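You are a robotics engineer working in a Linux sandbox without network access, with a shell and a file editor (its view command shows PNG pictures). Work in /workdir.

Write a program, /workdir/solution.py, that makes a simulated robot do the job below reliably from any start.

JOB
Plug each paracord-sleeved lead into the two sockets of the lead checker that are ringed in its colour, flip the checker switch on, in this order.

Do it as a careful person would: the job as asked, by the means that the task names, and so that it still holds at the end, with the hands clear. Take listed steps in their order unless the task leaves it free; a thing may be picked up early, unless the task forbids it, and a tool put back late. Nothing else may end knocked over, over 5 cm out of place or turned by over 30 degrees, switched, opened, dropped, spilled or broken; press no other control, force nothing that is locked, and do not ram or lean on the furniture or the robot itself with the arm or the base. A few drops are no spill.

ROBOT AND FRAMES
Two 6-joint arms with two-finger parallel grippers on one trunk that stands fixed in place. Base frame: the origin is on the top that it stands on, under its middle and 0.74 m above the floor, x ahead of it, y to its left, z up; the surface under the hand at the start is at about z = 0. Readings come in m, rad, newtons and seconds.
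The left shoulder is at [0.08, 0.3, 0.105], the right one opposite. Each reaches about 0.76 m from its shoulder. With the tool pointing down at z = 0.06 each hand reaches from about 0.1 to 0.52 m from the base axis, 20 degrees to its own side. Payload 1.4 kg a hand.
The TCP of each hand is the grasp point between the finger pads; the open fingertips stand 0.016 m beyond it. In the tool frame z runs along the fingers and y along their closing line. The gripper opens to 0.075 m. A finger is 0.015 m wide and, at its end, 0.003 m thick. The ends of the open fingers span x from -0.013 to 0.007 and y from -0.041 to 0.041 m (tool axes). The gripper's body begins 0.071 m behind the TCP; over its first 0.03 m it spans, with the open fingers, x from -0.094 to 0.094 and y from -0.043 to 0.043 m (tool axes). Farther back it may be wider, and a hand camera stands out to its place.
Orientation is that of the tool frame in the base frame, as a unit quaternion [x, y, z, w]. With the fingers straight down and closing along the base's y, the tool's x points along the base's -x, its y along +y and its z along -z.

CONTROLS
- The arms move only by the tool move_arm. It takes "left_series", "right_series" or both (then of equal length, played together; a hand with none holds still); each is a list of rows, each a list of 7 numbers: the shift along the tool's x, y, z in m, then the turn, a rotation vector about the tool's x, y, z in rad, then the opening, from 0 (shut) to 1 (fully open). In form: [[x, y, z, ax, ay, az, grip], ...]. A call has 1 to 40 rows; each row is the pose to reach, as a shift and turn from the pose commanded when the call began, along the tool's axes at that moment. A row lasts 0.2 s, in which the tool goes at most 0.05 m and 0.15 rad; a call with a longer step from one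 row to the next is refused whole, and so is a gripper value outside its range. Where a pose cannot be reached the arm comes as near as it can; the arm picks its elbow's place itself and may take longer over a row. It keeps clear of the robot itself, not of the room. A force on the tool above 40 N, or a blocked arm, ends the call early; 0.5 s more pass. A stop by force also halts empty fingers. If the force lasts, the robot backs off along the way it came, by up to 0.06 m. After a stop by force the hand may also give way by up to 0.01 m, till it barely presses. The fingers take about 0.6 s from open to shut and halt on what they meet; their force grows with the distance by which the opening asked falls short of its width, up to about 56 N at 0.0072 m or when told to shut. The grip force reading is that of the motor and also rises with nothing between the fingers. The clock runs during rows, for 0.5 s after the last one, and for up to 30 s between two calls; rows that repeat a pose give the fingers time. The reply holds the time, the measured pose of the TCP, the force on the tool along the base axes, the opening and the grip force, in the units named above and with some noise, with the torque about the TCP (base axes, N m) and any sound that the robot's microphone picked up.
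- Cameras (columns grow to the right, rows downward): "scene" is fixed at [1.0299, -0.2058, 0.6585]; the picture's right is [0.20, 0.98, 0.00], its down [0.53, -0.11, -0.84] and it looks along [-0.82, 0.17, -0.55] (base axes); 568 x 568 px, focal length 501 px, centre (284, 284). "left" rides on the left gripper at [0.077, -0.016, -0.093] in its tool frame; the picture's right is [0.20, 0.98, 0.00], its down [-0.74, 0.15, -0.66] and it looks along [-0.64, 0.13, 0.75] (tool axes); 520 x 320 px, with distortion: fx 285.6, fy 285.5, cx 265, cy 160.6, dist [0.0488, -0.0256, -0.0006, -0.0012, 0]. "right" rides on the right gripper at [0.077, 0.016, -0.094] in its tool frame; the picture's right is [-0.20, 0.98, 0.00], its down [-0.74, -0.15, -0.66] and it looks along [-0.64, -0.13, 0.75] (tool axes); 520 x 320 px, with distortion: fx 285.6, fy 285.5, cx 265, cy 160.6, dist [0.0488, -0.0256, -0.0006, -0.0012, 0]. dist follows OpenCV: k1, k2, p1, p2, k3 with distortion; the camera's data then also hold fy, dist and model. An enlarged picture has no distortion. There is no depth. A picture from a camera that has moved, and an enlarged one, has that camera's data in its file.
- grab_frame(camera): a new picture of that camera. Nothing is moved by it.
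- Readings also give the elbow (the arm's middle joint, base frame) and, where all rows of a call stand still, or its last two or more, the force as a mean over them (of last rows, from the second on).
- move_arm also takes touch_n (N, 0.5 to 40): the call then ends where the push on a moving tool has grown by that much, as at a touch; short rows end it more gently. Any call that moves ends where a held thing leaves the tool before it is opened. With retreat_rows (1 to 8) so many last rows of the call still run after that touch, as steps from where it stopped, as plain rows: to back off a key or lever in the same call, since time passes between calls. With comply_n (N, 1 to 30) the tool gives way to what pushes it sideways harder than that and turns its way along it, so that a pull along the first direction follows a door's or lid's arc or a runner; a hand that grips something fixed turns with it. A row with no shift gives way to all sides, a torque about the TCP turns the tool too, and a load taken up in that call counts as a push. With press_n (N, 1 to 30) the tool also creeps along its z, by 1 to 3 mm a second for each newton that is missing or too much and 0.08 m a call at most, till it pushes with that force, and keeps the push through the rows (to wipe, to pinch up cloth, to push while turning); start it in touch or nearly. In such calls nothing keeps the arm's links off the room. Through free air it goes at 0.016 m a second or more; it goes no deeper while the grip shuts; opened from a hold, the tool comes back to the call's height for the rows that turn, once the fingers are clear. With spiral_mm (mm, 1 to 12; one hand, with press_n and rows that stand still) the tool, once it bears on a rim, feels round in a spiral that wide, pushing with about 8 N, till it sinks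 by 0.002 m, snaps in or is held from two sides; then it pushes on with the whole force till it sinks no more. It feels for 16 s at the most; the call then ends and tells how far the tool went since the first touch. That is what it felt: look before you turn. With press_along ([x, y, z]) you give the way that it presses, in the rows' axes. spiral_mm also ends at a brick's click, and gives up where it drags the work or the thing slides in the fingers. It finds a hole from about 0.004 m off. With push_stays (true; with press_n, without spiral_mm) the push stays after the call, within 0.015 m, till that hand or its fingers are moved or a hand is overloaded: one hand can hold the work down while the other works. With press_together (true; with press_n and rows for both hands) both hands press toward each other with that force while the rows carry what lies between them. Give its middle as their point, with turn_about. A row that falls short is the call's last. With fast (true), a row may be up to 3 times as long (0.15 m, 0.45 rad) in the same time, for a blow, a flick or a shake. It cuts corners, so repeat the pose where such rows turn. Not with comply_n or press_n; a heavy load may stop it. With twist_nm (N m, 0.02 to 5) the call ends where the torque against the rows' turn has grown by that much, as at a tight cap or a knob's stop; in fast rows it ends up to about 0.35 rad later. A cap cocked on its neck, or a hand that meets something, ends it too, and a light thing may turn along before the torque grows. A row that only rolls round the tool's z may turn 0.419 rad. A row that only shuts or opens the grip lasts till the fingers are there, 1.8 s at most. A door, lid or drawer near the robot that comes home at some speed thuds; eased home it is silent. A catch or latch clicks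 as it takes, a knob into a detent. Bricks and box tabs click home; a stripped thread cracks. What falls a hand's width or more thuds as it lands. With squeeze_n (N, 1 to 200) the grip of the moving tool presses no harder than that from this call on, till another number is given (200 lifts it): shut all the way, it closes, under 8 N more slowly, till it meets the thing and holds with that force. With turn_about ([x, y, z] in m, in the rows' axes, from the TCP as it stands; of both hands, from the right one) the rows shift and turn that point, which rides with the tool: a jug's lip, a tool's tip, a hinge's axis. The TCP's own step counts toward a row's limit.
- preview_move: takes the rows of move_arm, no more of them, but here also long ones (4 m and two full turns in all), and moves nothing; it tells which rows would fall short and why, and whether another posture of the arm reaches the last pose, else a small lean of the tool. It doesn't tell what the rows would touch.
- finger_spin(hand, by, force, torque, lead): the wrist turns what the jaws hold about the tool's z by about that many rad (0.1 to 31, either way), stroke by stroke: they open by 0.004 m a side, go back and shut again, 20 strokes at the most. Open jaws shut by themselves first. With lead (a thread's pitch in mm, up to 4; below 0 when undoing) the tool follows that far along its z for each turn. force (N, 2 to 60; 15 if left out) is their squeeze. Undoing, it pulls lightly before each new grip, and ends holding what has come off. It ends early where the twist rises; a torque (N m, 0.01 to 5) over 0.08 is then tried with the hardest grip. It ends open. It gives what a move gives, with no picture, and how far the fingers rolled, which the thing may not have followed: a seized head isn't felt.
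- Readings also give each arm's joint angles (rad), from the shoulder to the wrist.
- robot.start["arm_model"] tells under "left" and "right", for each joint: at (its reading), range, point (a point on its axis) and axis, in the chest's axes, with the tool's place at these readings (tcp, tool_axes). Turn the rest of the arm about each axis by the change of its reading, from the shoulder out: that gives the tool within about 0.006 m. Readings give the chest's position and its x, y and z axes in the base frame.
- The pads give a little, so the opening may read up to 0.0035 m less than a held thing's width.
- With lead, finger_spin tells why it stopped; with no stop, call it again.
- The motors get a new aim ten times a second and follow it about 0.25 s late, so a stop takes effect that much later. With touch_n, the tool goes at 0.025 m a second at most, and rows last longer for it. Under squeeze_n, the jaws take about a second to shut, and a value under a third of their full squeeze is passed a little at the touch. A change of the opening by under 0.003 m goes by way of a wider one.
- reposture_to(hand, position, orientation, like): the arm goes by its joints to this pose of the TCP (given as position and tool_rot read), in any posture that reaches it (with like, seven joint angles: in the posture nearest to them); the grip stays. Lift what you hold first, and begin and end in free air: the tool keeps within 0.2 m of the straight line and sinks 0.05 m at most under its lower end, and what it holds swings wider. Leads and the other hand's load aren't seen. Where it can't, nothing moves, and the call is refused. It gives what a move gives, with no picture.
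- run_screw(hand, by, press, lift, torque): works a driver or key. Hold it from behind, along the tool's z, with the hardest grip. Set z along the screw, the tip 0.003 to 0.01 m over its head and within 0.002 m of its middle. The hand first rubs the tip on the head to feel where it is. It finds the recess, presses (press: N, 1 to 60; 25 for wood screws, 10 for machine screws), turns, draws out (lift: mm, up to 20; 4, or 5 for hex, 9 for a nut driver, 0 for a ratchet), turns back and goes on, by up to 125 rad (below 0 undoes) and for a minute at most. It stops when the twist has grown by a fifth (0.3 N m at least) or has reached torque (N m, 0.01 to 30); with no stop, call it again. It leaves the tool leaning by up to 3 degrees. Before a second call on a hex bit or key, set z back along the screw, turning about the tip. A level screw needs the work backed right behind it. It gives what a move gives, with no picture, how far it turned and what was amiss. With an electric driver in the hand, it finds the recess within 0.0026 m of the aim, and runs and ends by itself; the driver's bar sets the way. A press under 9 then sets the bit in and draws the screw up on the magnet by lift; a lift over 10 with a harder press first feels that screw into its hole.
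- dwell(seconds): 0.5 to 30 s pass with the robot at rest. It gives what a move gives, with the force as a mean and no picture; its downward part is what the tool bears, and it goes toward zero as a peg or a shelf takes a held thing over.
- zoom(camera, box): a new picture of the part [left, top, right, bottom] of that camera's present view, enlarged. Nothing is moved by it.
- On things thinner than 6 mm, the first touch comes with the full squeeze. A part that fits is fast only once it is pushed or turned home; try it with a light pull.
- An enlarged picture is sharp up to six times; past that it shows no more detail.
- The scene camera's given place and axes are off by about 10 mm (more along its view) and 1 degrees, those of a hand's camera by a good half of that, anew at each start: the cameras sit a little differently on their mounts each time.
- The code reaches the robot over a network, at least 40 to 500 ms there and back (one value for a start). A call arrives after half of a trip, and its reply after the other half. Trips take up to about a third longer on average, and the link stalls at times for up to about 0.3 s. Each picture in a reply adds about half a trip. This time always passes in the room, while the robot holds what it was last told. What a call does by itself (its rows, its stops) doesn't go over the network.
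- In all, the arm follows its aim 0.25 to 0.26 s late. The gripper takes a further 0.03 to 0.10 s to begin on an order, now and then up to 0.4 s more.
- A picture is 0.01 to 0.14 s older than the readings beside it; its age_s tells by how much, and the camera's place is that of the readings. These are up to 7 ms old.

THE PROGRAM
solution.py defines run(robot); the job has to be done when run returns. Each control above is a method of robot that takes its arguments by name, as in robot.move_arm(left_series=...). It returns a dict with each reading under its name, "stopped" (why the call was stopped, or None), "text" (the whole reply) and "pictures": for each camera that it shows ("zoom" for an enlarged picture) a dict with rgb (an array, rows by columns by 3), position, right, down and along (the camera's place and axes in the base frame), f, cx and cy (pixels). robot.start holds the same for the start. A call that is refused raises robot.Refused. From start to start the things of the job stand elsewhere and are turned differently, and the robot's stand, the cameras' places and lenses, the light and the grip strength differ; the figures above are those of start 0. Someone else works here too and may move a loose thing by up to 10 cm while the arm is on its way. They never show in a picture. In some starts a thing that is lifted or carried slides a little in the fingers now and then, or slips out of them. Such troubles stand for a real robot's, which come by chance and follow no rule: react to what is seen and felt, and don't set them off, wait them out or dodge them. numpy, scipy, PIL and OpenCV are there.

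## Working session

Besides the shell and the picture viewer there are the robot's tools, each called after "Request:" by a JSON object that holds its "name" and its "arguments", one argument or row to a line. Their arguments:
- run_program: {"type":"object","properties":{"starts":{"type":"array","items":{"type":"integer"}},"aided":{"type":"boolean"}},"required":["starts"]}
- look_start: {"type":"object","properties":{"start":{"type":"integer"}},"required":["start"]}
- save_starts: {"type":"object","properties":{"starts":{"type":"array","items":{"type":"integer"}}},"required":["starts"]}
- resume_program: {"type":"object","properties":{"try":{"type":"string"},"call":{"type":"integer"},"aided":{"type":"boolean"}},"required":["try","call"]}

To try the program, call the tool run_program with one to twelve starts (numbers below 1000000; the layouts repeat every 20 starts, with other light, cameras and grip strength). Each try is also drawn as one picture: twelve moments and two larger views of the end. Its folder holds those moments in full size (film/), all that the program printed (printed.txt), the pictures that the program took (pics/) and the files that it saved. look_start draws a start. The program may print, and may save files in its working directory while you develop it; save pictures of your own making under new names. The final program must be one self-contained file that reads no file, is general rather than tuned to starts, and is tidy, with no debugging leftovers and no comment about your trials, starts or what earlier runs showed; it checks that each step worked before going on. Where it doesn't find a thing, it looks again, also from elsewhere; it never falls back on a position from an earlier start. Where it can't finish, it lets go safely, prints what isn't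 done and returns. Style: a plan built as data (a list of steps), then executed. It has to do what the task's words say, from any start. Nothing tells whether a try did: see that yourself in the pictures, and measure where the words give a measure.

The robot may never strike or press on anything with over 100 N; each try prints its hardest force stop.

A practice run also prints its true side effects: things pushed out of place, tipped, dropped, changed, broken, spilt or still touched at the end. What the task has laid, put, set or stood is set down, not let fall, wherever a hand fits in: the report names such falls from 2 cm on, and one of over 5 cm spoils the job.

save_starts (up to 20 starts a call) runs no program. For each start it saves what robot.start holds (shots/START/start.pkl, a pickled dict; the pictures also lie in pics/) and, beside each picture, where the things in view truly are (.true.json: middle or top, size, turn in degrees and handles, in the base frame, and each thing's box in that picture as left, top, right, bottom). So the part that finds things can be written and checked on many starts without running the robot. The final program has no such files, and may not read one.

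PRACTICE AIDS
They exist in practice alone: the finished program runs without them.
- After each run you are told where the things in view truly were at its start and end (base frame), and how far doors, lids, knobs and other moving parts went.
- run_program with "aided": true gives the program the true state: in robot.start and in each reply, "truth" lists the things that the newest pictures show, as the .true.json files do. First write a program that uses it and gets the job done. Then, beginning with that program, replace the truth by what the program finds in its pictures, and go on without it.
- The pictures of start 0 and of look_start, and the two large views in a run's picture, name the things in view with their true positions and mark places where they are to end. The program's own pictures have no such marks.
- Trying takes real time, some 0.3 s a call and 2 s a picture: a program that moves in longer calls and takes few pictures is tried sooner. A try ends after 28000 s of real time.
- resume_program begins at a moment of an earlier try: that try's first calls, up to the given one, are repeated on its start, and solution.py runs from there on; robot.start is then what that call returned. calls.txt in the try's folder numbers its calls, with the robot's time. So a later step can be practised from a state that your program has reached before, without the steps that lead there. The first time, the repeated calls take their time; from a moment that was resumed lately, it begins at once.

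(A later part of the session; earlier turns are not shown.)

```bash
cd /workdir; cat src/b_vision.py
```

```text
# ---------------------------------------------------------------- pictures

# Paint: middle hue and half its span in degrees, least saturation.
PAINTS = {"red": (358, 20, 0.42), "yellow": (52, 18, 0.45), "green": (119, 21, 0.37),
          "teal": (184, 13, 0.35), "purple": (262, 30, 0.30), "blue": (212, 16, 0.24)}
COLOURS = [name for name in PAINTS if name != "blue"]
MAT_TINT = np.array([0.82, 1.0, 0.91])


class Lens:
    """A pinhole camera at a pose (axes: right, down, along)."""

    def __init__(self, pose, f, centre, size):
        self.pose, self.f = pose, f
        self.centre, self.size = np.array(centre, float), np.array(size)

    @staticmethod
    def of(picture):
        axes = np.array([picture["right"], picture["down"], picture["along"]]).T
        pose = Pose(Rotation.from_matrix(axes).as_matrix(), picture["position"])
        centre = (picture["cx"] - 0.5, picture["cy"] - 0.5)
        return Lens(pose, picture["f"], centre, picture["rgb"].shape[1::-1])

    def at(self, pose):
        return Lens(pose, self.f, self.centre, self.size)

    def depth(self, points):
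        return (np.asarray(points) - self.pose.p) @ self.pose.R[:, 2]

    def project(self, points):
        local = (np.asarray(points) - self.pose.p) @ self.pose.R
        return self.centre + self.f * local[..., :2] / np.maximum(local[..., 2:], 1e-3)

    def rays(self, pixels):
        flat = (np.asarray(pixels, float) - self.centre) / self.f
        return np.concatenate([flat, np.ones_like(flat[..., :1])], axis=-1) @ self.pose.R.T

    def on_level(self, pixels, z):
        rays = self.rays(pixels)
        return self.pose.p + rays * (z - self.pose.p[2]) / np.minimum(rays[..., 2:], -1e-3)

    def shows(self, points, border=0):
        pixels = self.project(points)
        return np.all((pixels >= border) & (pixels <= self.size - 1 - border), axis=-1)


class View(Lens):
    """A white-balanced picture together with its camera."""

    def __init__(self, picture, gain):
        lens = Lens.of(picture)
        super().__init__(lens.pose, lens.f, lens.centre, lens.size)
        rgb = np.asarray(picture["rgb"], np.float32) * np.float32(gain / 255)
        self.rgb = cv2.GaussianBlur(rgb, (0, 0), 0.8)
        self.hue, self.saturation, self.value = cv2.split(cv2.cvtColor(self.rgb, cv2.COLOR_RGB2HSV))
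        self.tint = self.rgb - 0.75 * self.rgb.mean(axis=2, keepdims=True)
        self.masks = {}

    def mask(self, paint):
        if paint not in self.masks:
            hue, span, least = PAINTS[paint]
            near = np.abs((self.hue - hue + 180) % 360 - 180) < span
            vivid = (self.saturation > least) & (self.saturation * self.value > 0.06)
            self.masks[paint] = (near & vivid).astype(np.float32)
        return self.masks[paint]

    def leads(self):
        return np.max([self.mask(colour) for colour in COLOURS], axis=0)


def white_balance(picture):
    """Channel gains that give the bench mat its usual tint."""
    rgb = cv2.blur(np.asarray(picture["rgb"], np.float32) / 255, (5, 5))
    hue, saturation, value = cv2.split(cv2.cvtColor(rgb, cv2.COLOR_RGB2HSV))
    mat = (np.abs(hue - 135) < 50) & (np.abs(saturation - 0.22) < 0.115) & (value > 0.3)
    if mat.mean() < 0.03:
        return np.ones(3)
    return np.clip(MAT_TINT / np.median(rgb[mat] / rgb[mat][:, 1:2], axis=0), 0.85, 1.18)


def sample(image, pixels):
    """Bilinear values of an image at an array of pixels; zero outside it."""
    pixels = np.asarray(pixels, np.float32)
    grid = np.clip(pixels.reshape(-1, pixels.shape[-2], 2), -9, 9999)
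    values = cv2.remap(image, grid, None, cv2.INTER_LINEAR)
    return values.reshape(pixels.shape[:-1] + image.shape[2:])


def find_edges(view, paint, pixels, normals, reach):
    """Searches along each outward normal for the place where the paint ends.

    Returns the edge pixels and which of them were found.
    """
    steps = np.arange(-int(reach) - 4, int(reach) + 5)
    lines = pixels[:, None] + steps[:, None] * normals[:, None]
    sideways = (normals[:, ::-1] * [1, -1])[:, None]
    drop = ndimage.correlate1d(sample(view.mask(paint), lines), [.25, .5, .25, 0, -.25, -.5, -.25], axis=1)
    ends = (drop > 0.6) & (drop >= ndimage.maximum_filter1d(drop, 5, axis=1)) & (np.abs(steps) <= reach)
    nearest = np.argmin(np.where(ends, np.abs(steps), 1e3), axis=1)
    one, middle, other = (sample(view.tint, lines + k * sideways) for k in (-1, 0, 1))
    across = np.linalg.norm(np.gradient((one + middle + other) / 3, axis=1), axis=2)
    along = np.linalg.norm(other - one, axis=2) / 2
    index, rows = np.arange(len(steps)), np.arange(len(pixels))
    peak = np.argmax(across * (np.abs(index - nearest[:, None]) <= 3), axis=1).clip(1, len(steps) - 2)
    before, at, after = (across[rows, peak + k] for k in (-1, 0, 1))
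    offset = steps[peak] + np.clip(0.5 * (after - before) / np.maximum(2 * at - before - after, 1e-6), -1, 1)
    edges = pixels + offset[:, None] * normals
    inside = np.all((edges > 4) & (edges < view.size - 5), axis=1)
    crisp = (at >= before) & (at >= after) & (at > 0.008) & (along[rows, peak] < 0.55 * at)
    return edges, ends.any(axis=1) & inside & crisp


def soften(errors):
    """Residuals that grow only slowly beyond one, so that outliers count little."""
    return np.sign(errors) * np.sqrt(np.log1p(errors ** 2))


# ---------------------------------------------------------------- the checker
# World frame: the foot of the middle of the checker's front plate, x out of it, z up.

SOCKET_Y = np.array([side * (0.032 + 0.036 * k) for side in (-1, 1) for k in range(5)[::side]])
SOCKET_Z = 0.034
SOCKETS = np.array([[0, y, SOCKET_Z] for y in SOCKET_Y])
RING_RADII = (0.0145, 0.0075)
PLATE_TOP = np.array([-0.0012, 0, 0.068])
CASE_LOW, CASE_HIGH = np.array([-0.11, -0.2, 0]), np.array([0, 0.2, 0.07])
SCREWS = np.array([[x, y, 0.0707] for x in (-0.0102, -0.0998) for y in (-0.190, 0.190)])
SCREW_RADIUS = 0.003
KNOB, KNOB_HALF = np.array([-0.025, 0.022, 0.079]), np.array([0.007, 0.007, 0.009])      # at OFF
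KNOB_TRAVEL = 0.018         # along y, to ON


def behind_checker(eye, points):
    """Which points the checker's case hides from the eye."""
    rays = points - eye + 1e-12
    ends = np.array([(CASE_LOW - eye) / rays, (CASE_HIGH - eye) / rays])
    return ends.min(axis=0).max(axis=-1) < np.minimum(ends.max(axis=0).min(axis=-1), 1)


def find_rings(view):
    """Colour and middle pixel of every coloured ring with a hole."""
    rings = []
    for colour in COLOURS:
        outlines, tree = cv2.findContours(view.mask(colour).astype(np.uint8), cv2.RETR_CCOMP, cv2.CHAIN_APPROX_NONE)
        for i, hole in enumerate(outlines):
            if tree[0, i, 3] < 0 or len(outlines[tree[0, i, 3]]) < 20:
                continue
            outer = outlines[tree[0, i, 3]]
            middle, axes, _ = cv2.fitEllipse(outer)
            area = cv2.contourArea(outer)
            centred = np.linalg.norm(hole[:, 0].mean(axis=0) - middle) < 0.12 * max(axes)
            oval = abs(area - math.pi / 4 * axes[0] * axes[1]) < 0.08 * area
            if centred and oval and 0.06 * area < cv2.contourArea(hole) < 0.55 * area:
                rings.append((colour, np.array(middle)))
    return rings


def circle(count):
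    """Unit vectors all round the sockets' axis."""
    turns = np.linspace(0, 2 * math.pi, count, endpoint=False)
    return scaled(np.cos(turns), EY) + scaled(np.sin(turns), EZ)


def socket_row(view):
    """The ten sockets' places that best explain the rings in a picture from the front, or None."""
    pixels = np.array(sorted(tuple(pixel) for _, pixel in find_rings(view)))
    if len(pixels) < 6:
        return None
    best, most = None, 5
    for first, last in itertools.combinations(view.on_level(pixels, SOCKET_Z), 2):
        for low, high in itertools.combinations(SOCKET_Y, 2):
            if abs(length(last - first) / (high - low) - 1) < 0.2:
                row = first + scaled((SOCKET_Y - low) / (high - low), last - first)
                misses = length(view.project(row)[:, None] - pixels).min(axis=1)
                hits = np.sum(np.exp(-(misses / 4) ** 2))
                best, most = (row, hits) if hits > most else (best, most)
    return best


def ring_colour(view, place):
    pixels = view.project(place + np.mean(RING_RADII) * circle(24))
    return max(COLOURS, key=lambda colour: sample(view.mask(colour), pixels).sum())


def checker_outlines(colours):
    """Painted outlines of the checker: paint, points, tangents, ways out of the paint."""
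    radial = circle(24)
    tangent = np.cross(EX, radial)
    outlines = [(colour, socket + radius * radial, tangent, way * radial)
                for socket, colour in zip(SOCKETS, colours) for radius, way in zip(RING_RADII, (1, -1))]
    radial, tangent = np.roll(radial[::2], -1, axis=1), np.roll(tangent[::2], -1, axis=1)
    outlines += [("blue", screw + SCREW_RADIUS * radial, tangent, -radial) for screw in SCREWS]
    rim = np.linspace(-0.185, 0.185, 75)[:, None] * EY + PLATE_TOP
    return outlines + [("blue", rim, np.tile(EY, (len(rim), 1)), np.tile(EX - EZ, (len(rim), 1)))]


def image_normals(lens, points, tangents, outward):
    pixels = lens.project(points)
    normals = unit((lens.project(points + 1e-4 * tangents) - pixels)[:, ::-1] * [1, -1] + 1e-12)
    way = np.sum(normals * (lens.project(points + 1e-4 * outward) - pixels), axis=1, keepdims=True)
    return pixels, np.where(way < 0, -normals, normals)


class Marks:
    """Known world points, each with the image edge on which it was seen."""

    def __init__(self, points, pixels, normals):
        self.points, self.pixels, self.normals = points, pixels, normals

    def errors(self, lens):
        return np.sum((lens.project(self.points) - self.pixels) * self.normals, axis=1)


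def checker_marks(view, colours, reach):
    parts = []
    for paint, points, tangents, outward in checker_outlines(colours):
        pixels, normals = image_normals(view, points, tangents, outward)
        edges, found = find_edges(view, paint, pixels, normals, reach)
        parts.append((points[found], edges[found], normals[found]))
    return Marks(*(np.concatenate(part) for part in zip(*parts)))


def register(view, colours, doubt):
    """Corrects the view's pose by the checker in it; doubt is (m, rad) of that pose.

    Returns the marks that agree with the new pose, or None if too few do.
    """
    guess, spread = view.pose, np.repeat(doubt, 3)

    def adjust(errors, start):
        def cost(x):
            return np.concatenate([soften(errors(view.at(guess.nudged(x * spread)))), x])
        x = least_squares(cost, start, method="lm", max_nfev=120).x
        view.pose = guess.nudged(x * spread)
        return x

    x = np.zeros(6)
    slack = 3 * view.f * (doubt[1] + doubt[0] / np.linalg.norm(SOCKETS - guess.p, axis=1))
    pairs, expected = [], view.project(SOCKETS)
    for colour, pixel in find_rings(view):
        gaps = np.linalg.norm(expected - pixel, axis=1) / slack + 9 * (np.array(colours) != colour)
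        if gaps.min() < 1:
            pairs.append((SOCKETS[gaps.argmin()], pixel))
    if pairs:
        points, pixels = map(np.array, zip(*pairs))
        for scale in (10, 1):
            x = adjust(lambda lens: (lens.project(points) - pixels).ravel() / scale, x)
    for reach, scale in ((8 if pairs else 20, 3), (4, 1), (2, 0.5)):
        marks = checker_marks(view, colours, reach)
        if len(marks.points) < 30:
            view.pose = guess
            return None
        x = adjust(lambda lens: marks.errors(lens) / scale, x)
    good = np.abs(marks.errors(view)) < 1.2
    if good.mean() < 0.6 or np.abs(x).max() > 5:
        view.pose = guess
        return None
    return Marks(marks.points[good], marks.pixels[good], marks.normals[good])


# ---------------------------------------------------------------- plugs

BARREL_HALF = 0.015
BOOT_LENGTH = 0.010
FILLET = 0.001
SHADED_RIM = 0.00006        # by which a barrel looks thinner than it is
LARGE, SMALL, CORD = (0.0075, 0.030), (0.006, 0.014), (0.006, 0.0)      # barrel radius, pin length


class Plug:
    """A jack plug: the middle of its barrel and the way that its pin points."""

    def __init__(self, colour, kind, centre, axis, score=0.0):
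        self.colour, self.kind, self.score = colour, kind, score
        self.radius, self.pin = kind
        self.centre, self.axis = np.array(centre, float), unit(axis)

    @property
    def yaw(self):
        return math.atan2(self.axis[1], self.axis[0])

    @property
    def tip(self):
        return self.centre + (BARREL_HALF + self.pin) * self.axis

    @property
    def tail(self):
        return self.centre - (BARREL_HALF + BOOT_LENGTH) * self.axis

    def placed(self, centre, axis):
        return Plug(self.colour, self.kind, centre, axis, self.score)

    def moved(self, pose):
        return self.placed(pose(self.centre), pose.R @ self.axis)

    def nudged(self, five):
        """Shifted by three lengths, then swung sideways and upward by two angles."""
        side = unit(np.array([-self.axis[1], self.axis[0], 1e-9]))
        up = unit(EZ - self.axis[2] * self.axis + 1e-9)
        return self.placed(self.centre + five[:3], self.axis + five[3] * side + five[4] * up)

    def outline(self, eye):
        """Points on the barrel's silhouette, with the surface normals there."""
        sight = eye - self.centre
        ahead = sight @ self.axis
        near = sight - ahead * self.axis
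        distance = np.linalg.norm(near)
        near /= distance
        side = np.cross(self.axis, near)
        core, half = self.radius - FILLET - SHADED_RIM, BARREL_HALF - FILLET
        graze = math.acos(min(self.radius / distance, 0.9))
        lengthwise = np.linspace(-0.92, 0.92, 20)[:, None] * half * self.axis
        points, normals = [], []
        for way in (-1, 1):
            normal = math.cos(graze) * near + way * math.sin(graze) * side
            points.append(self.centre + lengthwise + core * normal)
            normals.append(np.tile(normal, (len(lengthwise), 1)))
            turns = np.linspace(-1.25, 1.25, 18)[:, None] + math.pi * (way * ahead > half)
            radial = np.cos(turns) * near + np.sin(turns) * side
            rim = self.centre + way * half * self.axis + core * radial
            normal = unit(np.cross(np.cos(turns) * side - np.sin(turns) * near, rim - eye))
            points.append(rim)
            normals.append(normal * np.sign(normal @ self.axis * way)[:, None])
        normals = np.concatenate(normals)
        return np.concatenate(points) + FILLET * normals, normals


def barrel_edges(view, plug, reach, shown):
    """Finds the barrel's edges; returns a function giving a plug's errors against them, and how many were sought."""
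    points, outward = plug.outline(view.pose.p)
    pixels, normals = image_normals(view, points, np.cross(outward, unit(points - view.pose.p)), outward)
    edges, found = find_edges(view, plug.colour, pixels, normals, reach)
    wanted = shown(points) if shown else np.ones(len(points), bool)

    def errors(trial):
        seen = view.project(trial.outline(view.pose.p)[0])
        return np.sum((seen - edges) * normals, axis=1)[found & wanted]
    return errors, wanted.sum()


def fit_plug(view, guess, doubt, reaches=(0.004, 0.002, 0.001), shown=None):
    """Fits a plug to its outline; doubt holds the five spreads of the guess.

    Its score is the share of the barrel's outline that agrees.
    """
    x, plug = np.zeros(5), guess
    for reach in reaches:
        pixels = np.clip(reach * view.f / max(view.depth(plug.centre), 0.03), 2, 60)
        errors, count = barrel_edges(view, plug, pixels, shown)
        scale = max(0.5, 0.15 * pixels)
        x = least_squares(lambda x: np.concatenate([soften(errors(guess.nudged(x * doubt)) / scale), x]),
                          x, method="lm", max_nfev=60).x
        plug = guess.nudged(x * doubt)
        plug.score = np.sum(np.abs(errors(plug)) < 2 * scale) / max(count, 1)
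    return plug


def solid_mask(view, colour, width):
    """The colour's mask, filled where a highlight or another cord lies on it."""
    def closed(share):
        size = int(share * width) * 2 + 1
        disc = cv2.getStructuringElement(cv2.MORPH_ELLIPSE, (size, size))
        return cv2.morphologyEx(view.mask(colour), cv2.MORPH_CLOSE, disc)
    others = cv2.dilate(sum(view.mask(other) for other in COLOURS if other != colour), np.ones((5, 5)))
    return np.maximum(closed(0.12), closed(0.45) * (others > 0))


def likeness(view, mask, radius, centres, axes):
    """How well plugs at these places explain the picture: barrel, bare rim, dark boot, cord."""
    sight = unit(centres - view.pose.p)
    side = np.cross(axes, sight)
    sine = np.linalg.norm(side, axis=-1, keepdims=True)
    side, cap = side / sine, radius * np.sqrt(1.0001 - sine ** 2) / sine

    def mean(image, lengths, widths, beyond=0):
        spots = [centres + (length + beyond * cap) * axes + width * radius * side
                 for length in lengths for width in widths]
        return sample(image, view.project(np.stack(spots, axis=1))).mean(axis=1)

    lengths = np.linspace(-0.9, 0.9, 7) * BARREL_HALF
    end = BARREL_HALF + 0.003
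    rim = (2 * mean(mask, lengths, (-1.4, 1.4)) + mean(mask, [end], (-.7, 0, .7), 1)
           + mean(mask, [-end], (-.75, .75), -1)) / 4
    shape = mean(mask, lengths, (-0.7, 0, 0.7)) - rim
    cord = end + BOOT_LENGTH + np.array([0, 0.003, 0.006, 0.009])
    boot = BARREL_HALF + np.array([0.005, 0.007, 0.0085])
    light = mean(view.value, lengths, (-0.5, 0, 0.5)) + 1e-3
    dark = (mean(view.value, boot, [0]) - mean(view.value, -boot, [0])) / light
    return shape, mean(mask, -cord, (-.15, .15)) - mean(mask, cord, (-.15, .15)) + np.clip(1.5 * dark, -1, 1)


def find_plugs(view, colour, kind, wanted):
    """The plugs of a colour that lie on the table at places for which wanted(places) holds."""
    radius = level = kind[0]
    rows, columns = np.nonzero(view.mask(colour))
    if len(rows) < 20:
        return []
    scale = view.f / view.depth(view.on_level(np.stack([columns, rows], axis=1), level))
    mask = solid_mask(view, colour, np.clip(2 * radius * np.median(scale), 0, 80))
    depth = cv2.distanceTransform(mask.astype(np.uint8), cv2.DIST_L2, 5)
    rows, columns = np.nonzero(depth > 1.9)
    spots = view.on_level(np.stack([columns, rows], axis=1), level)
    thick = depth[rows, columns] * view.depth(spots) / view.f / radius
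    keep = (thick > 0.68) & (thick < 2.5) & wanted(spots) & ~behind_checker(view.pose.p, spots)
    spots, thick = spots[keep], thick[keep]
    shifts = np.array([[x, y, 0] for x in np.arange(-4, 5) * 0.003 for y in np.arange(-4, 5) * 0.003])
    ways = np.array([heading(angle) for angle in np.linspace(0, 2 * math.pi, 36, endpoint=False)])
    shifts, ways = np.repeat(shifts, len(ways), axis=0), np.tile(ways, (len(shifts), 1))
    plugs = []
    for _ in range(12):
        if not len(spots):
            break
        near = np.linalg.norm(spots - spots[thick.argmax()], axis=1) < 0.014
        centres = spots[near].mean(axis=0) + shifts
        shape, way = likeness(view, mask, radius, centres, ways)
        best = np.argmax(shape + 0.12 * way)
        if shape[best] > 0.5:
            guess = Plug(colour, kind, centres[best], ways[best])
            plug = fit_plug(view, guess, [0.004, 0.004, 0.0002, 0.2, 0.02], (0.003, 0.0015))
            shape, way = likeness(view, mask, radius, plug.centre[None], plug.axis[None])
            plug.axis = plug.axis * (1 if way[0] > 0 else -1)
            plug.score = (plug.score + shape[0] + min(abs(way[0]), 1)) / 3
            near |= segment_gaps(spots, plug.centre - 0.014 * plug.axis, plug.centre + 0.014 * plug.axis) < radius
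            plugs.append(plug)
        spots, thick = spots[~near], thick[~near]
    return distinct([plug for plug in plugs if plug.score > 0.5])


def settled_plug(view, guess):
    """A lying plug seen from close by: flat on the table, unless it is plainly tilted or raised."""
    flat = fit_plug(view, guess.placed([*guess.centre[:2], guess.radius], heading(guess.yaw)),
                    [0.003, 0.003, 0.00002, 0.1, 0.001])
    free = fit_plug(view, flat, [0.004, 0.004, 0.004, 0.1, 0.15])
    if free.score < flat.score or free.centre[2] < guess.radius + 0.0015 and abs(free.axis[2]) < 0.06:
        return flat
    sunk = max(guess.radius + 0.7 * BARREL_HALF * abs(free.axis[2]) - free.centre[2], 0)
    sight = view.pose.p - free.centre
    return free.placed(free.centre + sunk * sight / sight[2], free.axis)


def covered(view, plug):
    """Whether another lead passes in front of a plug."""
    pixels = view.project(plug.centre + scaled(np.arange(-0.032, 0.022, 0.001), plug.axis))
    return any(sample(view.mask(colour), pixels).sum() > 3 for colour in COLOURS if colour != plug.colour)


def distinct(plugs):
    kept = []
    for plug in sorted(plugs, key=lambda plug: -plug.score):
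        if all(segment_gaps(plug.centre, other.tail, other.tip) > 1.3 * plug.radius for other in kept):
            kept.append(plug)
    return kept


def find_cord(view, colour):
    """Straight, free stretches of a lead's cord, each as a stand-in plug; the freest first."""
    depth = cv2.distanceTransform(view.mask(colour).astype(np.uint8), cv2.DIST_L2, 5)
    ridge = np.argwhere((depth > 1.3) & (depth >= cv2.dilate(depth, np.ones((3, 3)))))[:, ::-1]
    if len(ridge) < 10:
        return []
    spots = view.on_level(ridge[::len(ridge) // 200 + 1], CORD[0])
    ways = heading(np.linspace(0, math.pi, 24, endpoint=False))

    def mean(image, widths):
        along, across = grid(np.linspace(-0.014, 0.014, 9), widths)
        steps = along[:, None] * ways[:, None] + across[:, None] * np.cross(EZ, ways)[:, None]
        return sample(image, view.project(spots[:, None, None] + steps)).mean(axis=-1)

    beside = np.outer([-1, 1], [0.005, 0.009, 0.013, 0.018])
    scores = mean(view.mask(colour), [-0.001, 0.001]) - 3 * mean(view.leads, beside)
    cords = [Plug(colour, CORD, spot, ways[score.argmax()], score.max()) for spot, score in zip(spots, scores)]
    return distinct([cord for cord in cords if cord.score > 0.6 and view.shows(cord.centre, 25)])


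def plug_in_socket(view, socket, colour, kind):
    """How like a plug (barrel, dark boot, cord) the socket's axis looks, and how far that plug stands out."""
    radius, pin = kind
    gaps = np.arange(-0.004, pin, 0.0005)
    rears = SOCKETS[socket] + scaled(gaps + 2 * BARREL_HALF, EX)
    side = unit(np.cross(EX, view.pose.p - SOCKETS[socket]))

    def mean(image, first, last, widths=(0,)):
        along, across = grid(np.linspace(first, last, 5), widths)
        return sample(image, view.project(rears[:, None] + scaled(along, EX) + scaled(across * radius, side))).mean(axis=1)

    mask = view.mask(colour)
    scores = (mean(mask, -0.027, -0.012, (-0.6, 0, 0.6)) + 1 - mean(view.leads, 0.003, 0.007) + mean(mask, 0.008, 0.011)) / 3
    return scores.max(), gaps[scores > scores.max() - 0.02].mean()


def bore_shows(view, socket):
    """Whether a socket's middle is to be seen, with no plug or cord before it."""
    return sample(view.leads, view.project(SOCKETS[socket] + 0.0035 * circle(12))).mean() < 0.4


def find_knob(view):
    """The middle of the switch's white knob, or None."""
    spots = KNOB + 0.006 * EZ + scaled(np.arange(-0.04, 0.06, 0.0005), EY)
    pixels = view.project(spots)
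    white = sample(view.value * (1 - view.saturation) * (1 - view.mask("blue")), pixels)
    runs, count = ndimage.label(white > max(0.5 * white.max(), 0.2))
    found = [spots[runs == run + 1] for run in range(count) if 20 < np.sum(runs == run + 1) < 46]
    return found[0].mean(axis=0) - 0.006 * EZ if len(found) == 1 else None
```

```bash
cd /workdir; cat src/y_dev.py src/z_exp4.py; cat dev.py; cat lg.py fe.sh top.py pm.py ed.py t53.py
```

```text
# ---- development harness
import pickle as _pickle, time as _time, traceback as _tb, os as _os
np.set_printoptions(precision=2,suppress=True,linewidth=200)
_LOG=None
def log(*a):
    if _LOG is None: print(*a)
    else: print(*a,file=_LOG,flush=True)
class Rec:
    def __init__(s,robot):
        s.r=robot;s.start=robot.start;s.Refused=robot.Refused;s.n=0;s.f=open('calls.pkl','wb');s.truth=robot.start.get('truth');s.clock=0
        _pickle.dump(dict(robot.start),s.f)
    def __getattr__(s,name):
        def call(**kw):
            s.n+=1
            try: r=getattr(s.r,name)(**kw)
            except s.r.Refused as e:
                _pickle.dump((name,kw,str(e)),s.f);log(s.n,'REFUSED',e);raise
            d=dict(r);d['pictures']={k:{a:b for a,b in p.items() if a!='rgb'} for k,p in r['pictures'].items()}
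            _pickle.dump((name,kw,d),s.f);s.f.flush();s.last=r
            if r['pictures']: s.truth=r.get('truth')
            s.clock=r.get('clock',s.clock)
            if name!='zoom':
                x={k:v for k,v in r.items() if v is not None and not k.startswith(('left_','right_','chest','text','clock','truth','pictures')) and 'joints allow' not in k and 'so far' not in k}
                if x: log(f'  [{s.n}]',x)
            return r
        return call
def harness(main):
    def run(robot):
        global _LOG,REC
        _LOG=open('log.txt','w');REC=Rec(robot);t=_time.time()
        try: main(REC)
        except Exception: log(_tb.format_exc());print('CRASH')
        log('real',_time.time()-t,'cpu',_time.process_time())
    return run
def save(b,name,**extra):
    d={k:v for k,v in b.__dict__.items() if k not in('robot','arms','tiles','tried')}
    arms=[{k:v for k,v in a.__dict__.items() if k not in('robot','kin')} for a in b.arms]
    def plain(o):
        if isinstance(o,(Pose,Lens,Plug)): return ('__obj__',type(o).__name__,plain(o.__dict__))
        if isinstance(o,dict): return {k:plain(v) for k,v in o.items()}
        if isinstance(o,(list,tuple)): return type(o)(plain(v) for v in o)
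        return o
    _pickle.dump(plain((d,arms,extra,b.first_start if hasattr(b,'first_start') else dict(REC.start))),open(f'state_{name}.pkl','wb'));log('SAVED',name,'at call',REC.n)
def load(robot,path):
    def build(o):
        if isinstance(o,tuple) and len(o)==3 and isinstance(o[0],str) and o[0]=='__obj__':
            x=object.__new__(globals()[o[1]]);x.__dict__.update(build(o[2]))
            if o[1]=='Plug': x=Plug(x.colour,LARGE if x.radius>0.007 else SMALL,x.centre,x.axis)
            return x
        if isinstance(o,dict): return {k:build(v) for k,v in o.items()}
        if isinstance(o,(list,tuple)): return type(o)(build(v) for v in o)
        return o
    d,arms,extra,first=build(_pickle.load(open(path,'rb')))
    now=robot.start;robot.start=first;b=Job(robot);b.__dict__.update(d);b.first_start=first
    for a,x in zip(b.arms,arms): a.__dict__.update(x)
    b.kinds={c:LARGE if k[0]>0.007 else SMALL for c,k in b.kinds.items()}
    return b,extra

def _fmt(o):
    if isinstance(o,Plug): return f'<{o.colour} c{(o.centre*1000).round(1)} yaw {np.degrees(o.yaw):.1f} up {np.degrees(np.arcsin(o.axis[2])):.1f} s{o.score:.2f}>'
    if isinstance(o,Arm): return o.side[0].upper()
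    if isinstance(o,View): return 'view'
    if isinstance(o,Pose): return f'P{(o.p*1000).round(1)}'
    if isinstance(o,(list,tuple)): return '('+', '.join(_fmt(x) for x in o)+')'
    if isinstance(o,np.ndarray): return str((o*1000).round(1))
    if isinstance(o,(float,np.floating)): return '%.3g'%o
    if isinstance(o,Job): return ''
    if callable(o): return 'f'
    return str(o)
def trace(names):
    for name in names.split():
        owner=next((c for c in (Job,Arm) if hasattr(c,name)),None)
        if owner is None and name not in globals(): continue
        def wrapit(f,name=name,owner=owner):
            def g(*a,**k):
                n=REC.n;b=a[1:] if owner is Job else a
                try: r=f(*a,**k)
                except Setback as e: log(f'{n}-{REC.n} {name}{_fmt(b)} SETBACK {e}');raise
                x=''
                if name in('check_hold',): x=f' {_fmt(b[0].held)} w {b[0].width*1000:.1f}'
                if name=='survey': x=f' occ {sorted(a[0].occupied-a[0].seated)} seated {len(a[0].seated)} knob {a[0].knob[1]*1000:.1f}'
                log(f'{n}-{REC.n} t{REC.clock:.0f} {name}{_fmt(b)} -> {_fmt(r)}{x}');return r
            return g
        if owner: setattr(owner,name,wrapit(getattr(owner,name)))
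        else: globals()[name]=wrapit(globals()[name])

_run=run
def main(robot):
    trace("choose spot_plug approach pick check_hold put_down feel seat insert deliver next_lead survey let_go find_loose choose_drag drag press_home push_switch learn_arm find_checker free_hands laying_pose")
    stock=Job.take_stock
    def take_stock(b):
        stock(b)
        if all(a.corners is not None for a in b.arms): save(b,'cal' if not _os.path.exists('state_cal.pkl') else REC.n)
    Job.take_stock=take_stock
    _run(robot)
run=harness(main)
import pickle,sys,time,json,glob
_s=''.join(open(f).read() for f in sorted(glob.glob('/workdir/src/[a-w]_*.py')));open('/workdir/all.py','w').write(_s);exec(compile(_s,'/workdir/all.py','exec'))
from tile import tile
np.set_printoptions(precision=4,suppress=True,linewidth=170)
def mkview(p,gain=np.ones(3)):
    p=dict(p)
    if p['rgb'].ndim<3:p['rgb']=cv2.imdecode(p['rgb'],1)
    v=View(p,gain);v.raw=np.ascontiguousarray(p['rgb'][...,::-1]);return v
def dots(im,px,col,r=0):
    for u in np.atleast_2d(px):
        if np.abs(u).max()<1e4: cv2.circle(im,(int(round(u[0])),int(round(u[1]))),r,col,-1)
ORDER='yellow teal red purple green purple yellow green red teal'.split()
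KIND=dict(yellow=LARGE,red=LARGE,purple=LARGE,teal=SMALL,green=SMALL)
def true_plugs(T):
    o=[]
    for t in T:
        if t['name'].endswith(' plug'):
            c=t['name'].split()[0];k=KIND[c];a=heading(np.radians(t['yaw']+90))
            o.append(Plug(c,k,np.array(t['centre'])-a*(k[1]-0.010)/2,a))
    return o
class Replay:
    """Plays a recorded try back to the program."""
    class Refused(Exception): pass
    def __init__(s,d):
        d=glob.glob(f'/workdir/runs/{d}')[0];f=open(d+'/calls.pkl','rb');s.start=pickle.load(f);s.calls=[];s.n=0;s.dir=d;s.clock=0;s.truth=s.start.get('truth')
        try:
            while True:s.calls.append(pickle.load(f))
        except EOFError: pass
        files=iter(sorted(glob.glob(d+'/pics/*_zoom.png'),key=lambda p:int(p.split('/')[-1].split('_')[0])))
        s.files={i+1:next(files,None) for i,c in enumerate(s.calls) if c[0]=='zoom' and not isinstance(c[2],str)}
    def pic(s,n): return dict(s.calls[n-1][2]['pictures']['zoom'],rgb=cv2.imread(s.files[n])[...,::-1])
    def __getattr__(s,name):
        def call(**kw):
            n,k,r=s.calls[s.n];s.n+=1
            assert n==name,(s.n,n,name)
            if isinstance(r,str): raise s.Refused(r)
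            if n=='zoom': r=dict(r,pictures={'zoom':s.pic(s.n)});s.truth=r.get('truth')
            s.last=r;s.clock=r.get('clock',s.clock)
            return r
        return call
def bgr(v): return np.ascontiguousarray((np.clip(v.rgb,0,1)*255).astype(np.uint8)[...,::-1])
class Fake:
    Refused=KeyError
    def __init__(s,n): s.start=pickle.load(open(f'/workdir/shots/{n}/start.pkl','rb'))
def fake_bench(n):
    b=Job(Fake(n));T=json.load(open(glob.glob(f'/workdir/shots/{n}/pics/*scene.true.json')[0]))
    T=T if isinstance(T,list) else T['things']
    sw=[t for t in T if 'switch' in t['name']][0]['centre'];org=np.array([sw[0]+.0253,sw[1]-.02,0])
    b.colours=ORDER;b.kinds=KIND
    for a in b.arms:
        a.origin=Pose(np.eye(3),-org);a.errors=ERROR_TERMS[:,0].copy()
        def send(angles,a=a,**k):
            a.q=angles[-1];a.reading=a.kin.forward(a.q);a.sent=angles
        a.send=send;a.glide(a.leaned(a.pose.shifted((0.2 - a.pose.p[2]) * EZ)), b.rest_pose(a))
    return b,[p.moved(b.arms[0].origin) for p in true_plugs(T)]
def jac(kin,q):
    L=kin.links(q);p=kin.forward(q).p
    ax=np.array([l.R@a for l,a in zip(L,kin.axes)]);pt=np.array([l(x) for l,x in zip(L,kin.points)])
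    return np.hstack([np.cross(ax,p-pt),ax]).T
def moves(run,side,lo,hi):
    r=Replay(run);st=r.start if 'arm_model' in r.start else Fake(0).start
    class R: start=st
    a=Arm(R,side)
    for i,(n,k,rep) in enumerate(r.calls,1):
        if isinstance(rep,str) or f'{side}_position' not in rep: continue
        before=a.reading;q0=a.q;a.read(rep)
        if lo<=i<=hi:
            row=np.array(k.get(f'{side}_series',[[0]*7])[-1],float)
            cmd=before@Pose(rot(row[3:6]),row[:3]);w=np.r_[rep.get(f'{side}_mean force',rep[f'{side}_ft_force']),rep[f'{side}_ft_torque']]
            yield dict(i=i,name=n,opts={x:y for x,y in k.items() if 'series' not in x},q0=q0,q=a.q,qc=a.kin.solve(cmd),lag=cmd.p-a.reading.p,moved=a.reading.p-before.p,w=w,tau=jac(a.kin,a.q).T@w,rep=rep,kin=a.kin)
exec(open('/workdir/src/y_dev.py').read())
np.set_printoptions(precision=2,suppress=True,linewidth=200)
def seek(r,b,n):
    """set the replay just before call n"""
    for nm,k,rep in r.calls[:n-1]:
        for a in b.arms:
            if f'{a.side}_series' in k and not isinstance(rep,str): a.read(rep);a.aim=a.q
    r.n=n-1
def draw(v,p,col=(0,0,255),im=None):
    im=bgr(v) if im is None else im
    dots(im,v.project(p.outline(v.pose.p)[0]),col);dots(im,v.project(p.tip),col,1);return im
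def show(tag,p): print(tag,'c',p.centre*1000,'ax',p.axis*1000,'tip',p.tip*1000,'score %.2f'%p.score)
def chain(run):
    """joint readings and commanded aims of every move"""
    r=Replay(run);b,_=load(r,r.dir+'/state_cal.pkl');arms=[Arm(r,s) for s in SIDES];out=[]
    for a,c in zip(arms,b.arms): a.errors=c.errors;a.origin=c.origin;a.cmd=a.kin.forward(a.q)
    for i,(n,k,rep) in enumerate(r.calls,1):
        for a in arms:
            if f'{a.side}_series' in k and not isinstance(rep,str):
                row=np.array(k[f'{a.side}_series'][-1],float);a.cmd=a.cmd@Pose(rot(row[3:6]),row[:3]);a.read(rep)
                if rep['stopped']: a.cmd=a.kin.forward(a.q)
                a.aim=a.kin.solve(a.cmd)
                import copy;x=copy.copy(a);x.i=i;x.rep=rep;out.append(x)
    return out
def parse_plugs(s):
    o=[]
    for c,v,y,u,sc in re.findall(r'<(\w+) c\[([^\]]*)\] yaw (\S+) up (\S+) s(\S+?)>',s):
        y,u=np.radians([float(y),float(u)]);p=Plug(c,KIND[c],np.array(v.split(),float)/1000,heading(y)*np.cos(u)+np.sin(u)*EZ);p.score=float(sc);o.append(p)
    return o
def holds(run):
    r=Replay(run);b,_=load(r,r.dir+'/state_cal.pkl');first=True
    for l in open(r.dir+'/log.txt'):
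        if ' approach(' in l: first=True
        m=re.match(r'\d+-(\d+) t\d+ check_hold\((.)\).* w (\S+)',l)
        if m:
            a=b.arms['LR'.index(m[2])];v=View(r.pic(int(m[1])),a.gain);v.pose=a.camera
            yield int(m[1]),a,v,parse_plugs(l)[-1],float(m[3])/1000,first;first=False
def scene_view(r,b,n):
    v=View(r.pic(n),b.gain);v.pose=b.scene.pose;return v
fmt=_fmt
def stock(run,n):
    """the job as it stood after the survey that ended at call n"""
    r=Replay(run);b,_=load(r,r.dir+f'/state_{n}.pkl')
    if n=='cal': n=int(re.search(r'SAVED cal at call (\d+)',open(r.dir+'/log.txt').read())[1])
    b.tiles=[scene_view(r,b,k) for k in sorted(k for k in r.files if k<=n)[-4:]];r.n=n
    return r,b
import sys,re,glob
# lg.py run [lo hi] : compact log; without range only a summary and the troubles
def sh(s):
    s=re.sub(r'\[\s+','[',s);s=re.sub(r'\s+',' ',s);s=s.replace(' ]',']').replace('. ',' ').replace('.]',']').replace('-> None ','').replace(' yaw ',' y').replace(' up ',' u');return s
for f in sorted(glob.glob(f'/workdir/runs/{sys.argv[1]}/log.txt')):
    full=len(sys.argv)>3;lo,hi=(int(sys.argv[2]),int(sys.argv[3])) if full else (0,1e9)
    out=[f.split('/')[-2]+':'];n=0;feels=[];last=None
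    for l in open(f):
        m=re.match(r'(\d+)-(\d+) (t\d+ )?(\w+)(.*)',l)
        if m: n=int(m[2])
        if not lo<=n<=hi: continue
        if not m:
            if l.startswith('real'): out.append(' real %.0f'%float(l.split()[1]))
            elif "{'heard': 'snap'}" not in l and 'SAVED' not in l and "{'stops so" not in l: out.append(' {'+sh(l)[:150]+'}')
            continue
        name,rest=m[4],m[5];res=rest.split('->')[-1]
        if name=='feel':
            if not feels or n-feels[-1][0]>1: feels.append((n,res))
            else: feels[-1]=(n,feels[-1][1])
            continue
        if 'SETBACK' in rest:
            t=rest.split('SETBACK')[1][:70]
            if last!=(n,t): out.append(f' !{n} {name}:'+t.replace(' the ',' ')+';')
            last=(n,t)
            if name=='insert': feels=[]
            continue
        if name=='insert': out.append(f' x{len(feels)}');feels=[]
        elif not full:
            if name=='choose':
                k=re.search(r'\((.), <(\w).*(\d)\)',res);out.append(' |'+(''.join(k.groups()) if k else 'none'))
            elif name in('put_down','drag','press_home','push_switch','anchor'): out.append(f' {n}:{name}')
        elif name=='choose': out.append(f'\n{n} {m[3]}'+sh(res))
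        elif name=='check_hold': out.append(f' |{n} h'+sh(re.sub(r'<\w+ c','',res.replace('None',''))))
        elif name in('spot_plug',): out.append(f' |{n} see'+sh(re.sub(r'<\w+ c','',res)).replace(', view',''))
        elif name in('approach',): out.append(' g'+sh(res.split('>,')[-1]))
        elif name not in('find_loose','pick','seat','deliver','let_go','free_hands','next_lead'): out.append(f' |{n} {name}'+sh(rest)[:150])
    print(''.join(out))
grep -h " feel" runs/$1/log.txt | awk -F- -v a=$2 -v b=$3 '$1>a && $1<b' | sed 's/-[0-9]* t[0-9]* feel(., .) ->//; s/  */ /g' | uniq| tr '\n' ' '; echo
import sys;from dev import *
# top.py run cols scale stocks... : top-down mosaics of the surveys
def top(b,z=0.005,res=0.0012):
    xs=np.arange(-0.1,0.44,res);ys=np.arange(-0.52,0.52,res)
    P=np.stack([*np.meshgrid(xs,ys,indexing='ij'),np.full((len(xs),len(ys)),z)],-1);best=np.full(P.shape[:2],1e9);im=np.zeros(P.shape[:2]+(3,),np.uint8)
    for v in b.tiles:
        px=v.project(P);d=np.abs(px-v.size/2).max(-1)+1e-3*length(px-v.size/2);m=d<best;best[m]=d[m];im[m]=sample(bgr(v),px)[m]
    return im
if __name__=='__main__':
    fs=[];ns=[]
    for a in sys.argv[3:]:
        if ':' in a: run,a=a.split(':')
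        have=sorted(int(f.split('_')[-1][:-4]) for f in glob.glob(f'runs/{run}/state_[0-9]*.pkl'))
        for n in (['cal'] if a=='cal' else [n for n in have if int(a.split('-')[0])<=n<=int(a.split('-')[-1])]):
            r,b=stock(run,n);f=f'v/top{len(fs)}.png';cv2.imwrite(f,top(b));fs.append(f);ns.append(f'{run[4:]} {n}')
    tile(fs,int(sys.argv[1]),'v/a.jpg',float(sys.argv[2]),ns)
import sys;from dev import *
# pm.py cols scale run:call call ...
fs=[];ns=[]
for a in sys.argv[3:]:
    if ':' in a: run,a=a.split(':');r=Replay(run)
    lo,hi=int(a.split('-')[0]),int(a.split('-')[-1])
    for n in range(lo,hi+1):
        if n in r.files: fs.append(r.files[n]);ns.append(f'{run[9:]} {n}')
tile(fs,int(sys.argv[1]),'v/a.jpg',float(sys.argv[2]),ns)
def edit(p,*pairs):
    p='/workdir/src/'+p;s=open(p).read()
    for a,b in pairs:
        assert s.count(a)==1,(s.count(a),a)
        s=s.replace(a,b)
    open(p,'w').write(s)
def swap(p,name,new):
    """replace a whole def by name"""
    import ast
    p='/workdir/src/'+p;s=open(p).read();L=s.split('\n')
    n=[x for x in ast.walk(ast.parse(s)) if isinstance(x,ast.FunctionDef) and x.name==name];assert len(n)==1,(name,len(n))
    L[n[0].lineno-1:n[0].end_lineno]=new.strip('\n').split('\n');open(p,'w').write('\n'.join(L))
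from top import *
fs=[];ns=[]
for run,n in [(d.split('/')[-1],'cal') for d in sorted(glob.glob('runs/013_*'))]+[('013_start163',178),('013_start163',276),('013_start120',173),('013_start42',263)]+[(f'011_start{k}','cal') for k in (3,4,6,8)]+[(f'012_start{k}','cal') for k in (11,16,17,18)]:
    r,b=stock(run,n);o='';t=time.time()
    while b.unplugged():
        c=b.next_lead();o+=c[0];b.seated|=set(b.sockets(c));b.occupied|=b.seated
    f=f'v/top{len(fs)}.png';cv2.imwrite(f,top(b));fs.append(f);ns.append(f'{run[9:]} {n} {o}')
print(time.time()-t)
tile(fs,4,'v/a.jpg',0.45,ns)
```

```bash
cd /workdir; python3 lg.py '01[34]_*'
```

```text
013_start120: |Rg4 x1 |Rg7 x1 |Ly6 x1 |Ly0 x1 |Rp5 !277 approach: another lead hangs over purple plug; |none 301:drag |Lp3 !313 approach: another lead hangs over purple plug; |Rp5 x1 |Lp3 !368 approach: another lead hangs over purple plug; |none 390:drag |Lp3 !408 deliver: purple plug needs another grip; 420:put_down |Lp3 !438 deliver: purple plug needs another grip; 449:put_down |Lp3 !467 deliver: purple plug needs another grip; 479:put_down |Lp3 x1 |Lt9 x1 |Lt1 x1 |Rr2 x1 |Rr8 x1 { [741] {'heard': 'click'} } 742:push_switch real 1763
013_start141: |Rp5 x1 |Rp3 x1 |Rg4 x1 |Rg7 x1 |Ly6 x1 |Ly0 x1 |Lt9 x1 |Lt1 x1 |Rr2 x1 |Rr8 x1 { [578] {'heard': 'click'} } 579:push_switch real 1202
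013_start163: |Rp5 x1 |Rp3 x1 |Rg4 x1 |Rg7 x1 |Rr2 x2 |Rr8 x1 |Ly6 !381 approach: another lead hangs over yellow plug; |Ry6 x1 |Ry0 !441 approach: another lead hangs over yellow plug; |none !454 drag: right fingers came down on something; |Ry0 !467 approach: another lead hangs over yellow plug; |none !486 drag: right hand's load snagged; |Ly0 !518 approach: left hand cannot get over yellow plug; |Ry0 !532 pick: right fingers came down on something; |Ly0 !548 pick: left fingers came down on something; |Ry0 !564 pick: right fingers came down on something; |Ly0 !580 pick: left fingers came down on something; |none !600 drag: right hand's load snagged; |Ly0 !621 spot_plug: yellow plug is not to be seen where it was; |Ly0 !643 spot_plug: yellow plug is not to be seen where it was; |none !652 choose_drag: neither a yellow plug nor its cord lies where a hand can take it; |Ly0 !669 spot_plug: yellow plug is not to be seen where it was; |Ly0 !696 spot_plug: yellow plug is not to be seen where it was; |none !705 choose_drag: neither a yellow plug nor its cord lies where a hand can take it; |Ly0 !727 approach: left hand cannot get over yellow plug; |Ly0 !754 approach: left hand cannot get over yellow plug; |none !763 choose_drag: neither a yellow plug nor its cord lies where a hand can take it; |Ly0 !779 spot_plug: yellow plug is not to be seen where it was; |Ly0 !805 approach: left hand cannot get over yellow plug; |Ly0 !826 spot_plug: yellow plug is not to be seen where it was; real 1957
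013_start187: |Rp5 x2 |Rp3 x2 |Rg4 x1 |Rg7 x1 |Ly6 !277 approach: another lead hangs over yellow plug; |Ly6 x1 |Ly0 x1 |Lt9 x1 |Lt1 x1 |Rr2 x1 |Rr8 x1 { [592] {'heard': 'click'} } 593:push_switch real 1278
013_start25: |Rp3 x1 |Rp5 x1 |Rg4 x1 |Rg7 x1 |Ly6 x1 |Ly0 !324 approach: another lead hangs over yellow plug; |none 345:drag |Ly0 x1 |Rr2 x1 |Rr8 x1 |Lt9 !520 pick: left fingers came down on something; |Lt9 !536 pick: left fingers came down on something; |none 559:drag |Lt9 x1 |Lt1 x1 { [665] {'heard': 'click'} } 666:push_switch real 1384
013_start29: |Lp5 x1 |Lp3 x1 |Rg4 x1 |Rg7 x1 |Ly6 x1 |Ly0 x1 |Lt9 x1 |Lt1 x1 |Rr2 x1 |Rr8 x1 { [585] {'heard': 'click'} } 586:push_switch real 1197
013_start30: |Rp5 x1 |Rp3 x1 |Rg4 x1 |Rg7 x1 |Ly6 x1 |Ly0 x1 |Lt9 x1 |Lt1 x1 |Rr2 x1 |Rr8 x1 { [571] {'heard': 'click'} } 572:push_switch real 1311
013_start32: |Rp5 x1 |Lp3 x1 |Rg4 x1 |Rg7 x1 |Rr2 x1 |Rr8 x1 |Ly6 x1 |Ly0 !474 seat: yellow plug did not snap home; 492:put_down |Ly0 x1 |Lt9 x1 |Lt1 x1 { [652] {'heard': 'click'} } 653:push_switch real 1523
013_start34: |Rp5 x1 |Rp3 x1 |Rg4 x1 |Rg7 x1 |Ly6 x1 |Ly0 x1 |Lt9 x1 |Lt1 x1 |Rr2 x1 |Rr8 x1 { [570] {'heard': 'click'} } 571:push_switch real 1171
013_start35: |Lp5 !85 deliver: purple plug needs another grip; 96:put_down |Rp5 !114 deliver: purple plug needs another grip; 122:put_down |Lp5 x1 |Lp3 !191 deliver: purple plug needs another grip; 201:put_down |Rp3 x1 |Rg4 x1 |Rg7 x1 |Ly6 x1 |Ly0 x1 |Lt9 x1 |Lt1 x2 |Rr2 x1 |Rr8 x1 { [656] {'heard': 'click'} } 657:push_switch real 1421
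013_start42: |Rp5 x1 |Lp3 x1 |Rg4 x1 |Rg7 x1 |Ly6 x1 |Ly0 x1 |Lt1 !372 approach: another lead hangs over teal plug; |Lt9 x1 |Lt1 !428 approach: another lead hangs over teal plug; |none !446 drag: left hand's load snagged; |Lt1 !461 approach: another lead hangs over teal plug; |none !480 drag: left hand's load snagged; |Lt1 !504 pick: left fingers came down on something; |Rt1 !522 pick: right fingers came down on something; |Lt1 !539 pick: left fingers came down on something; |none !554 drag: fingers did not close on teal cord alone; |none 579:drag |Lt1 !603 approach: left hand cannot get over teal plug; |Rt1 !627 approach: right hand cannot get over teal plug; |Lt1 !653 pick: fingers took more than teal plug, or took it askew; |Rt1 !669 pick: teal plug is not between fingers; |none 696:drag |Lt1 x5 |Rr2 x1 |Rr8 x1 { [872] {'heard': 'click'} } 873:push_switch real 2032
013_start62: |Rp5 x1 |Lp3 x1 |Rg4 x1 |Rg7 x1 |Ly6 x1 |Ly0 x1 |Lt9 !413 insert: teal plug did not find its socket; 423:put_down |Rt9 !443 deliver: teal plug needs another grip; 455:put_down |Lt1 x1 |Rt9 x1 |Rr2 x1 |Rr8 x1 { [670] {'heard': 'click'} } 671:push_switch real 1651
014_start163: |Ly6 x1 |Ly0 x1 |Rp5 x1 |Rp3 x1 |Rg4 x1 |Rg7 x1 |Rr2 x1 |Rr8 x1 |Lt9 x1 |Lt1 x1 { [571] {'heard': 'click'} } 572:push_switch real 1413
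014_start200: |Rp5 x1 |Rp3 x1 |Rg4 x1 |Rg7 x1 |Ly6 x1 |Ly0 x1 |Rr2 x1 |Rr8 x1 |Lt9 x1 |Lt1 x1 { [574] {'heard': 'click'} } 575:push_switch real 1161
014_start202: |Rp5 x1 |Lp3 x1 |Rg4 x1 |Rg7 x1 |Ly6 x1 |Ly0 x1 |Lt9 !421 insert: teal plug did not find its socket; 431:put_down |Rt9 !455 approach: right hand cannot get over teal plug; |Rt9 x1 !509 survey: right hand's load snagged; |none !519 choose_drag: neither a teal plug nor its cord lies where a hand can take it; |none !523 choose_drag: neither a teal plug nor its cord lies where a hand can take it; |none !527 choose_drag: neither a teal plug nor its cord lies where a hand can take it; |none !531 choose_drag: neither a teal plug nor its cord lies where a hand can take it; |none !535 choose_drag: neither a teal plug nor its cord lies where a hand can take it; |none !539 choose_drag: neither a teal plug nor its cord lies where a hand can take it; |none !543 choose_drag: neither a teal plug nor its cord lies where a hand can take it; |none !547 choose_drag: neither a teal plug nor its cord lies where a hand can take it; |none !551 choose_drag: neither a teal plug nor its cord lies where a hand can take it; |none !555 choose_drag: neither a teal plug nor its cord lies where a hand can take it; |none !559 choose_drag: neither a teal plug nor its cord lies where a hand can take it; |none !563 choose_drag: neither a teal plug nor its cord lies where a hand can take it; |none !567 choose_drag: neither a teal plug nor its cord lies where a hand can take it; |none !571 choose_drag: neither a teal plug nor its cord lies where a hand can take it; |none !575 choose_drag: neither a teal plug nor its cord lies where a hand can take it; |none !579 choose_drag: neither a teal plug nor its cord lies where a hand can take it; |none !583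 choose_drag: neither a teal plug nor its cord lies where a hand can take it; |none !587 choose_drag: neither a teal plug nor its cord lies where a hand can take it; |none !591 choose_drag: neither a teal plug nor its cord lies where a hand can take it; |none !595 choose_drag: neither a teal plug nor its cord lies where a hand can take it; |none !599 choose_drag: neither a teal plug nor its cord lies where a hand can take it; real 1389
014_start203: !60 learn_arm: right hand has no clear way; |Ly6 x1 |Ly0 x1 |Rp5 x1 |Rp3 x1 |Rg4 x1 |Rg7 x1 |Rr2 x1 |Rr8 x1 |Lt9 x1 |Lt1 x1 { [572] {'heard': 'click'} } 573:push_switch real 1264
014_start206: |Rp5 x1 |Rp3 x1 |Rg4 x1 |Rg7 x1 |Ly6 x1 |Ly0 x1 |Rr2 x1 |Rr8 x1 |Lt9 x1 |Lt1 x1 { [563] {'heard': 'click'} } 564:push_switch real 1241
014_start207: |Rp5 x1 |Rp3 x1 |Rg4 x1 |Rg7 x1 |Lt9 x1 |Lt1 x1 |Ly6 !373 deliver: left hand's load snagged; !378 put_down: left hand's load snagged; |Ly0 !411 approach: left hand cannot get over yellow plug; |Ly0 !430 spot_plug: yellow plug is not to be seen where it was; |Ly6 x1 |Ly0 x2 |Rr2 x1 |Rr8 x1 { [652] {'heard': 'click'} } 653:push_switch real 1401
014_start208: |Rp5 x1 |Rp3 x1 |Rg4 x1 |Rg7 x1 |Rr2 x1 |Lr8 !327 spot_plug: red plug is not to be seen where it was; |Rr8 !343 approach: right hand cannot get over red plug; |none 371:drag |none !385 choose_drag: neither a red plug nor its cord lies where a hand can take it; |Lr8 !415 approach: left hand cannot get over red plug; |Rr8 !439 deliver: right hand's load snagged; !443 put_down: right hand's load snagged; |Lr8 x1 |Ly6 x1 |Ly0 x1 |Lt9 x1 |Lt1 x2 { [717] {'heard': 'click'} } 718:push_switch real 1558
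014_start211: |Rp5 x1 |Rp3 x3 |Rg4 x1 |Rg7 x7 |Ly6 x1 |Ly0 x1 |Rr2 x1 |Rr8 x1 |Lt9 x1 |Lt1 x1 { [593] {'heard': 'click'} } 594:push_switch real 1224
014_start216: |Rp5 x1 |Rp3 x1 |Ly6 x1 |Ly0 x1 |Rg4 x1 |Rg7 x1 |Rr2 x1 |Rr8 x1 |Lt9 x1 |Lt1 !558 insert: a pose is out of reach; 575:put_down |Lt1 x2 { [645] {'heard': 'click'} } 646:push_switch real 1322
014_start218: |Rp5 !94 approach: right hand cannot get over purple plug; |Lp5 x1 |Rp3 x1 |Rg4 x1 |Rg7 x1 |Ly6 x1 |Ly0 x1 |Rr2 x1 |Rr8 x1 |Lt9 x1 |Lt1 x1 { [604] {'heard': 'click'} } 605:push_switch real 1216
014_start223: |Ly6 x1 |Ly0 x1 |Rp5 x1 |Rp3 x1 |Rg4 x1 |Rg7 x1 |Rr2 x1 |Rr8 x1 |Lt9 x1 |Lt1 x1 { [571] {'heard': 'click'} } 572:push_switch real 1214
014_start228: |Rp5 x1 |Rp3 x1 |Rr2 x1 |Rr8 x1 |Rg4 x1 |Rg7 x1 |Ly6 x1 |Ly0 x1 |Lt9 x1 |Lt1 x1 { [577] {'heard': 'click'} } 578:push_switch real 1222
```

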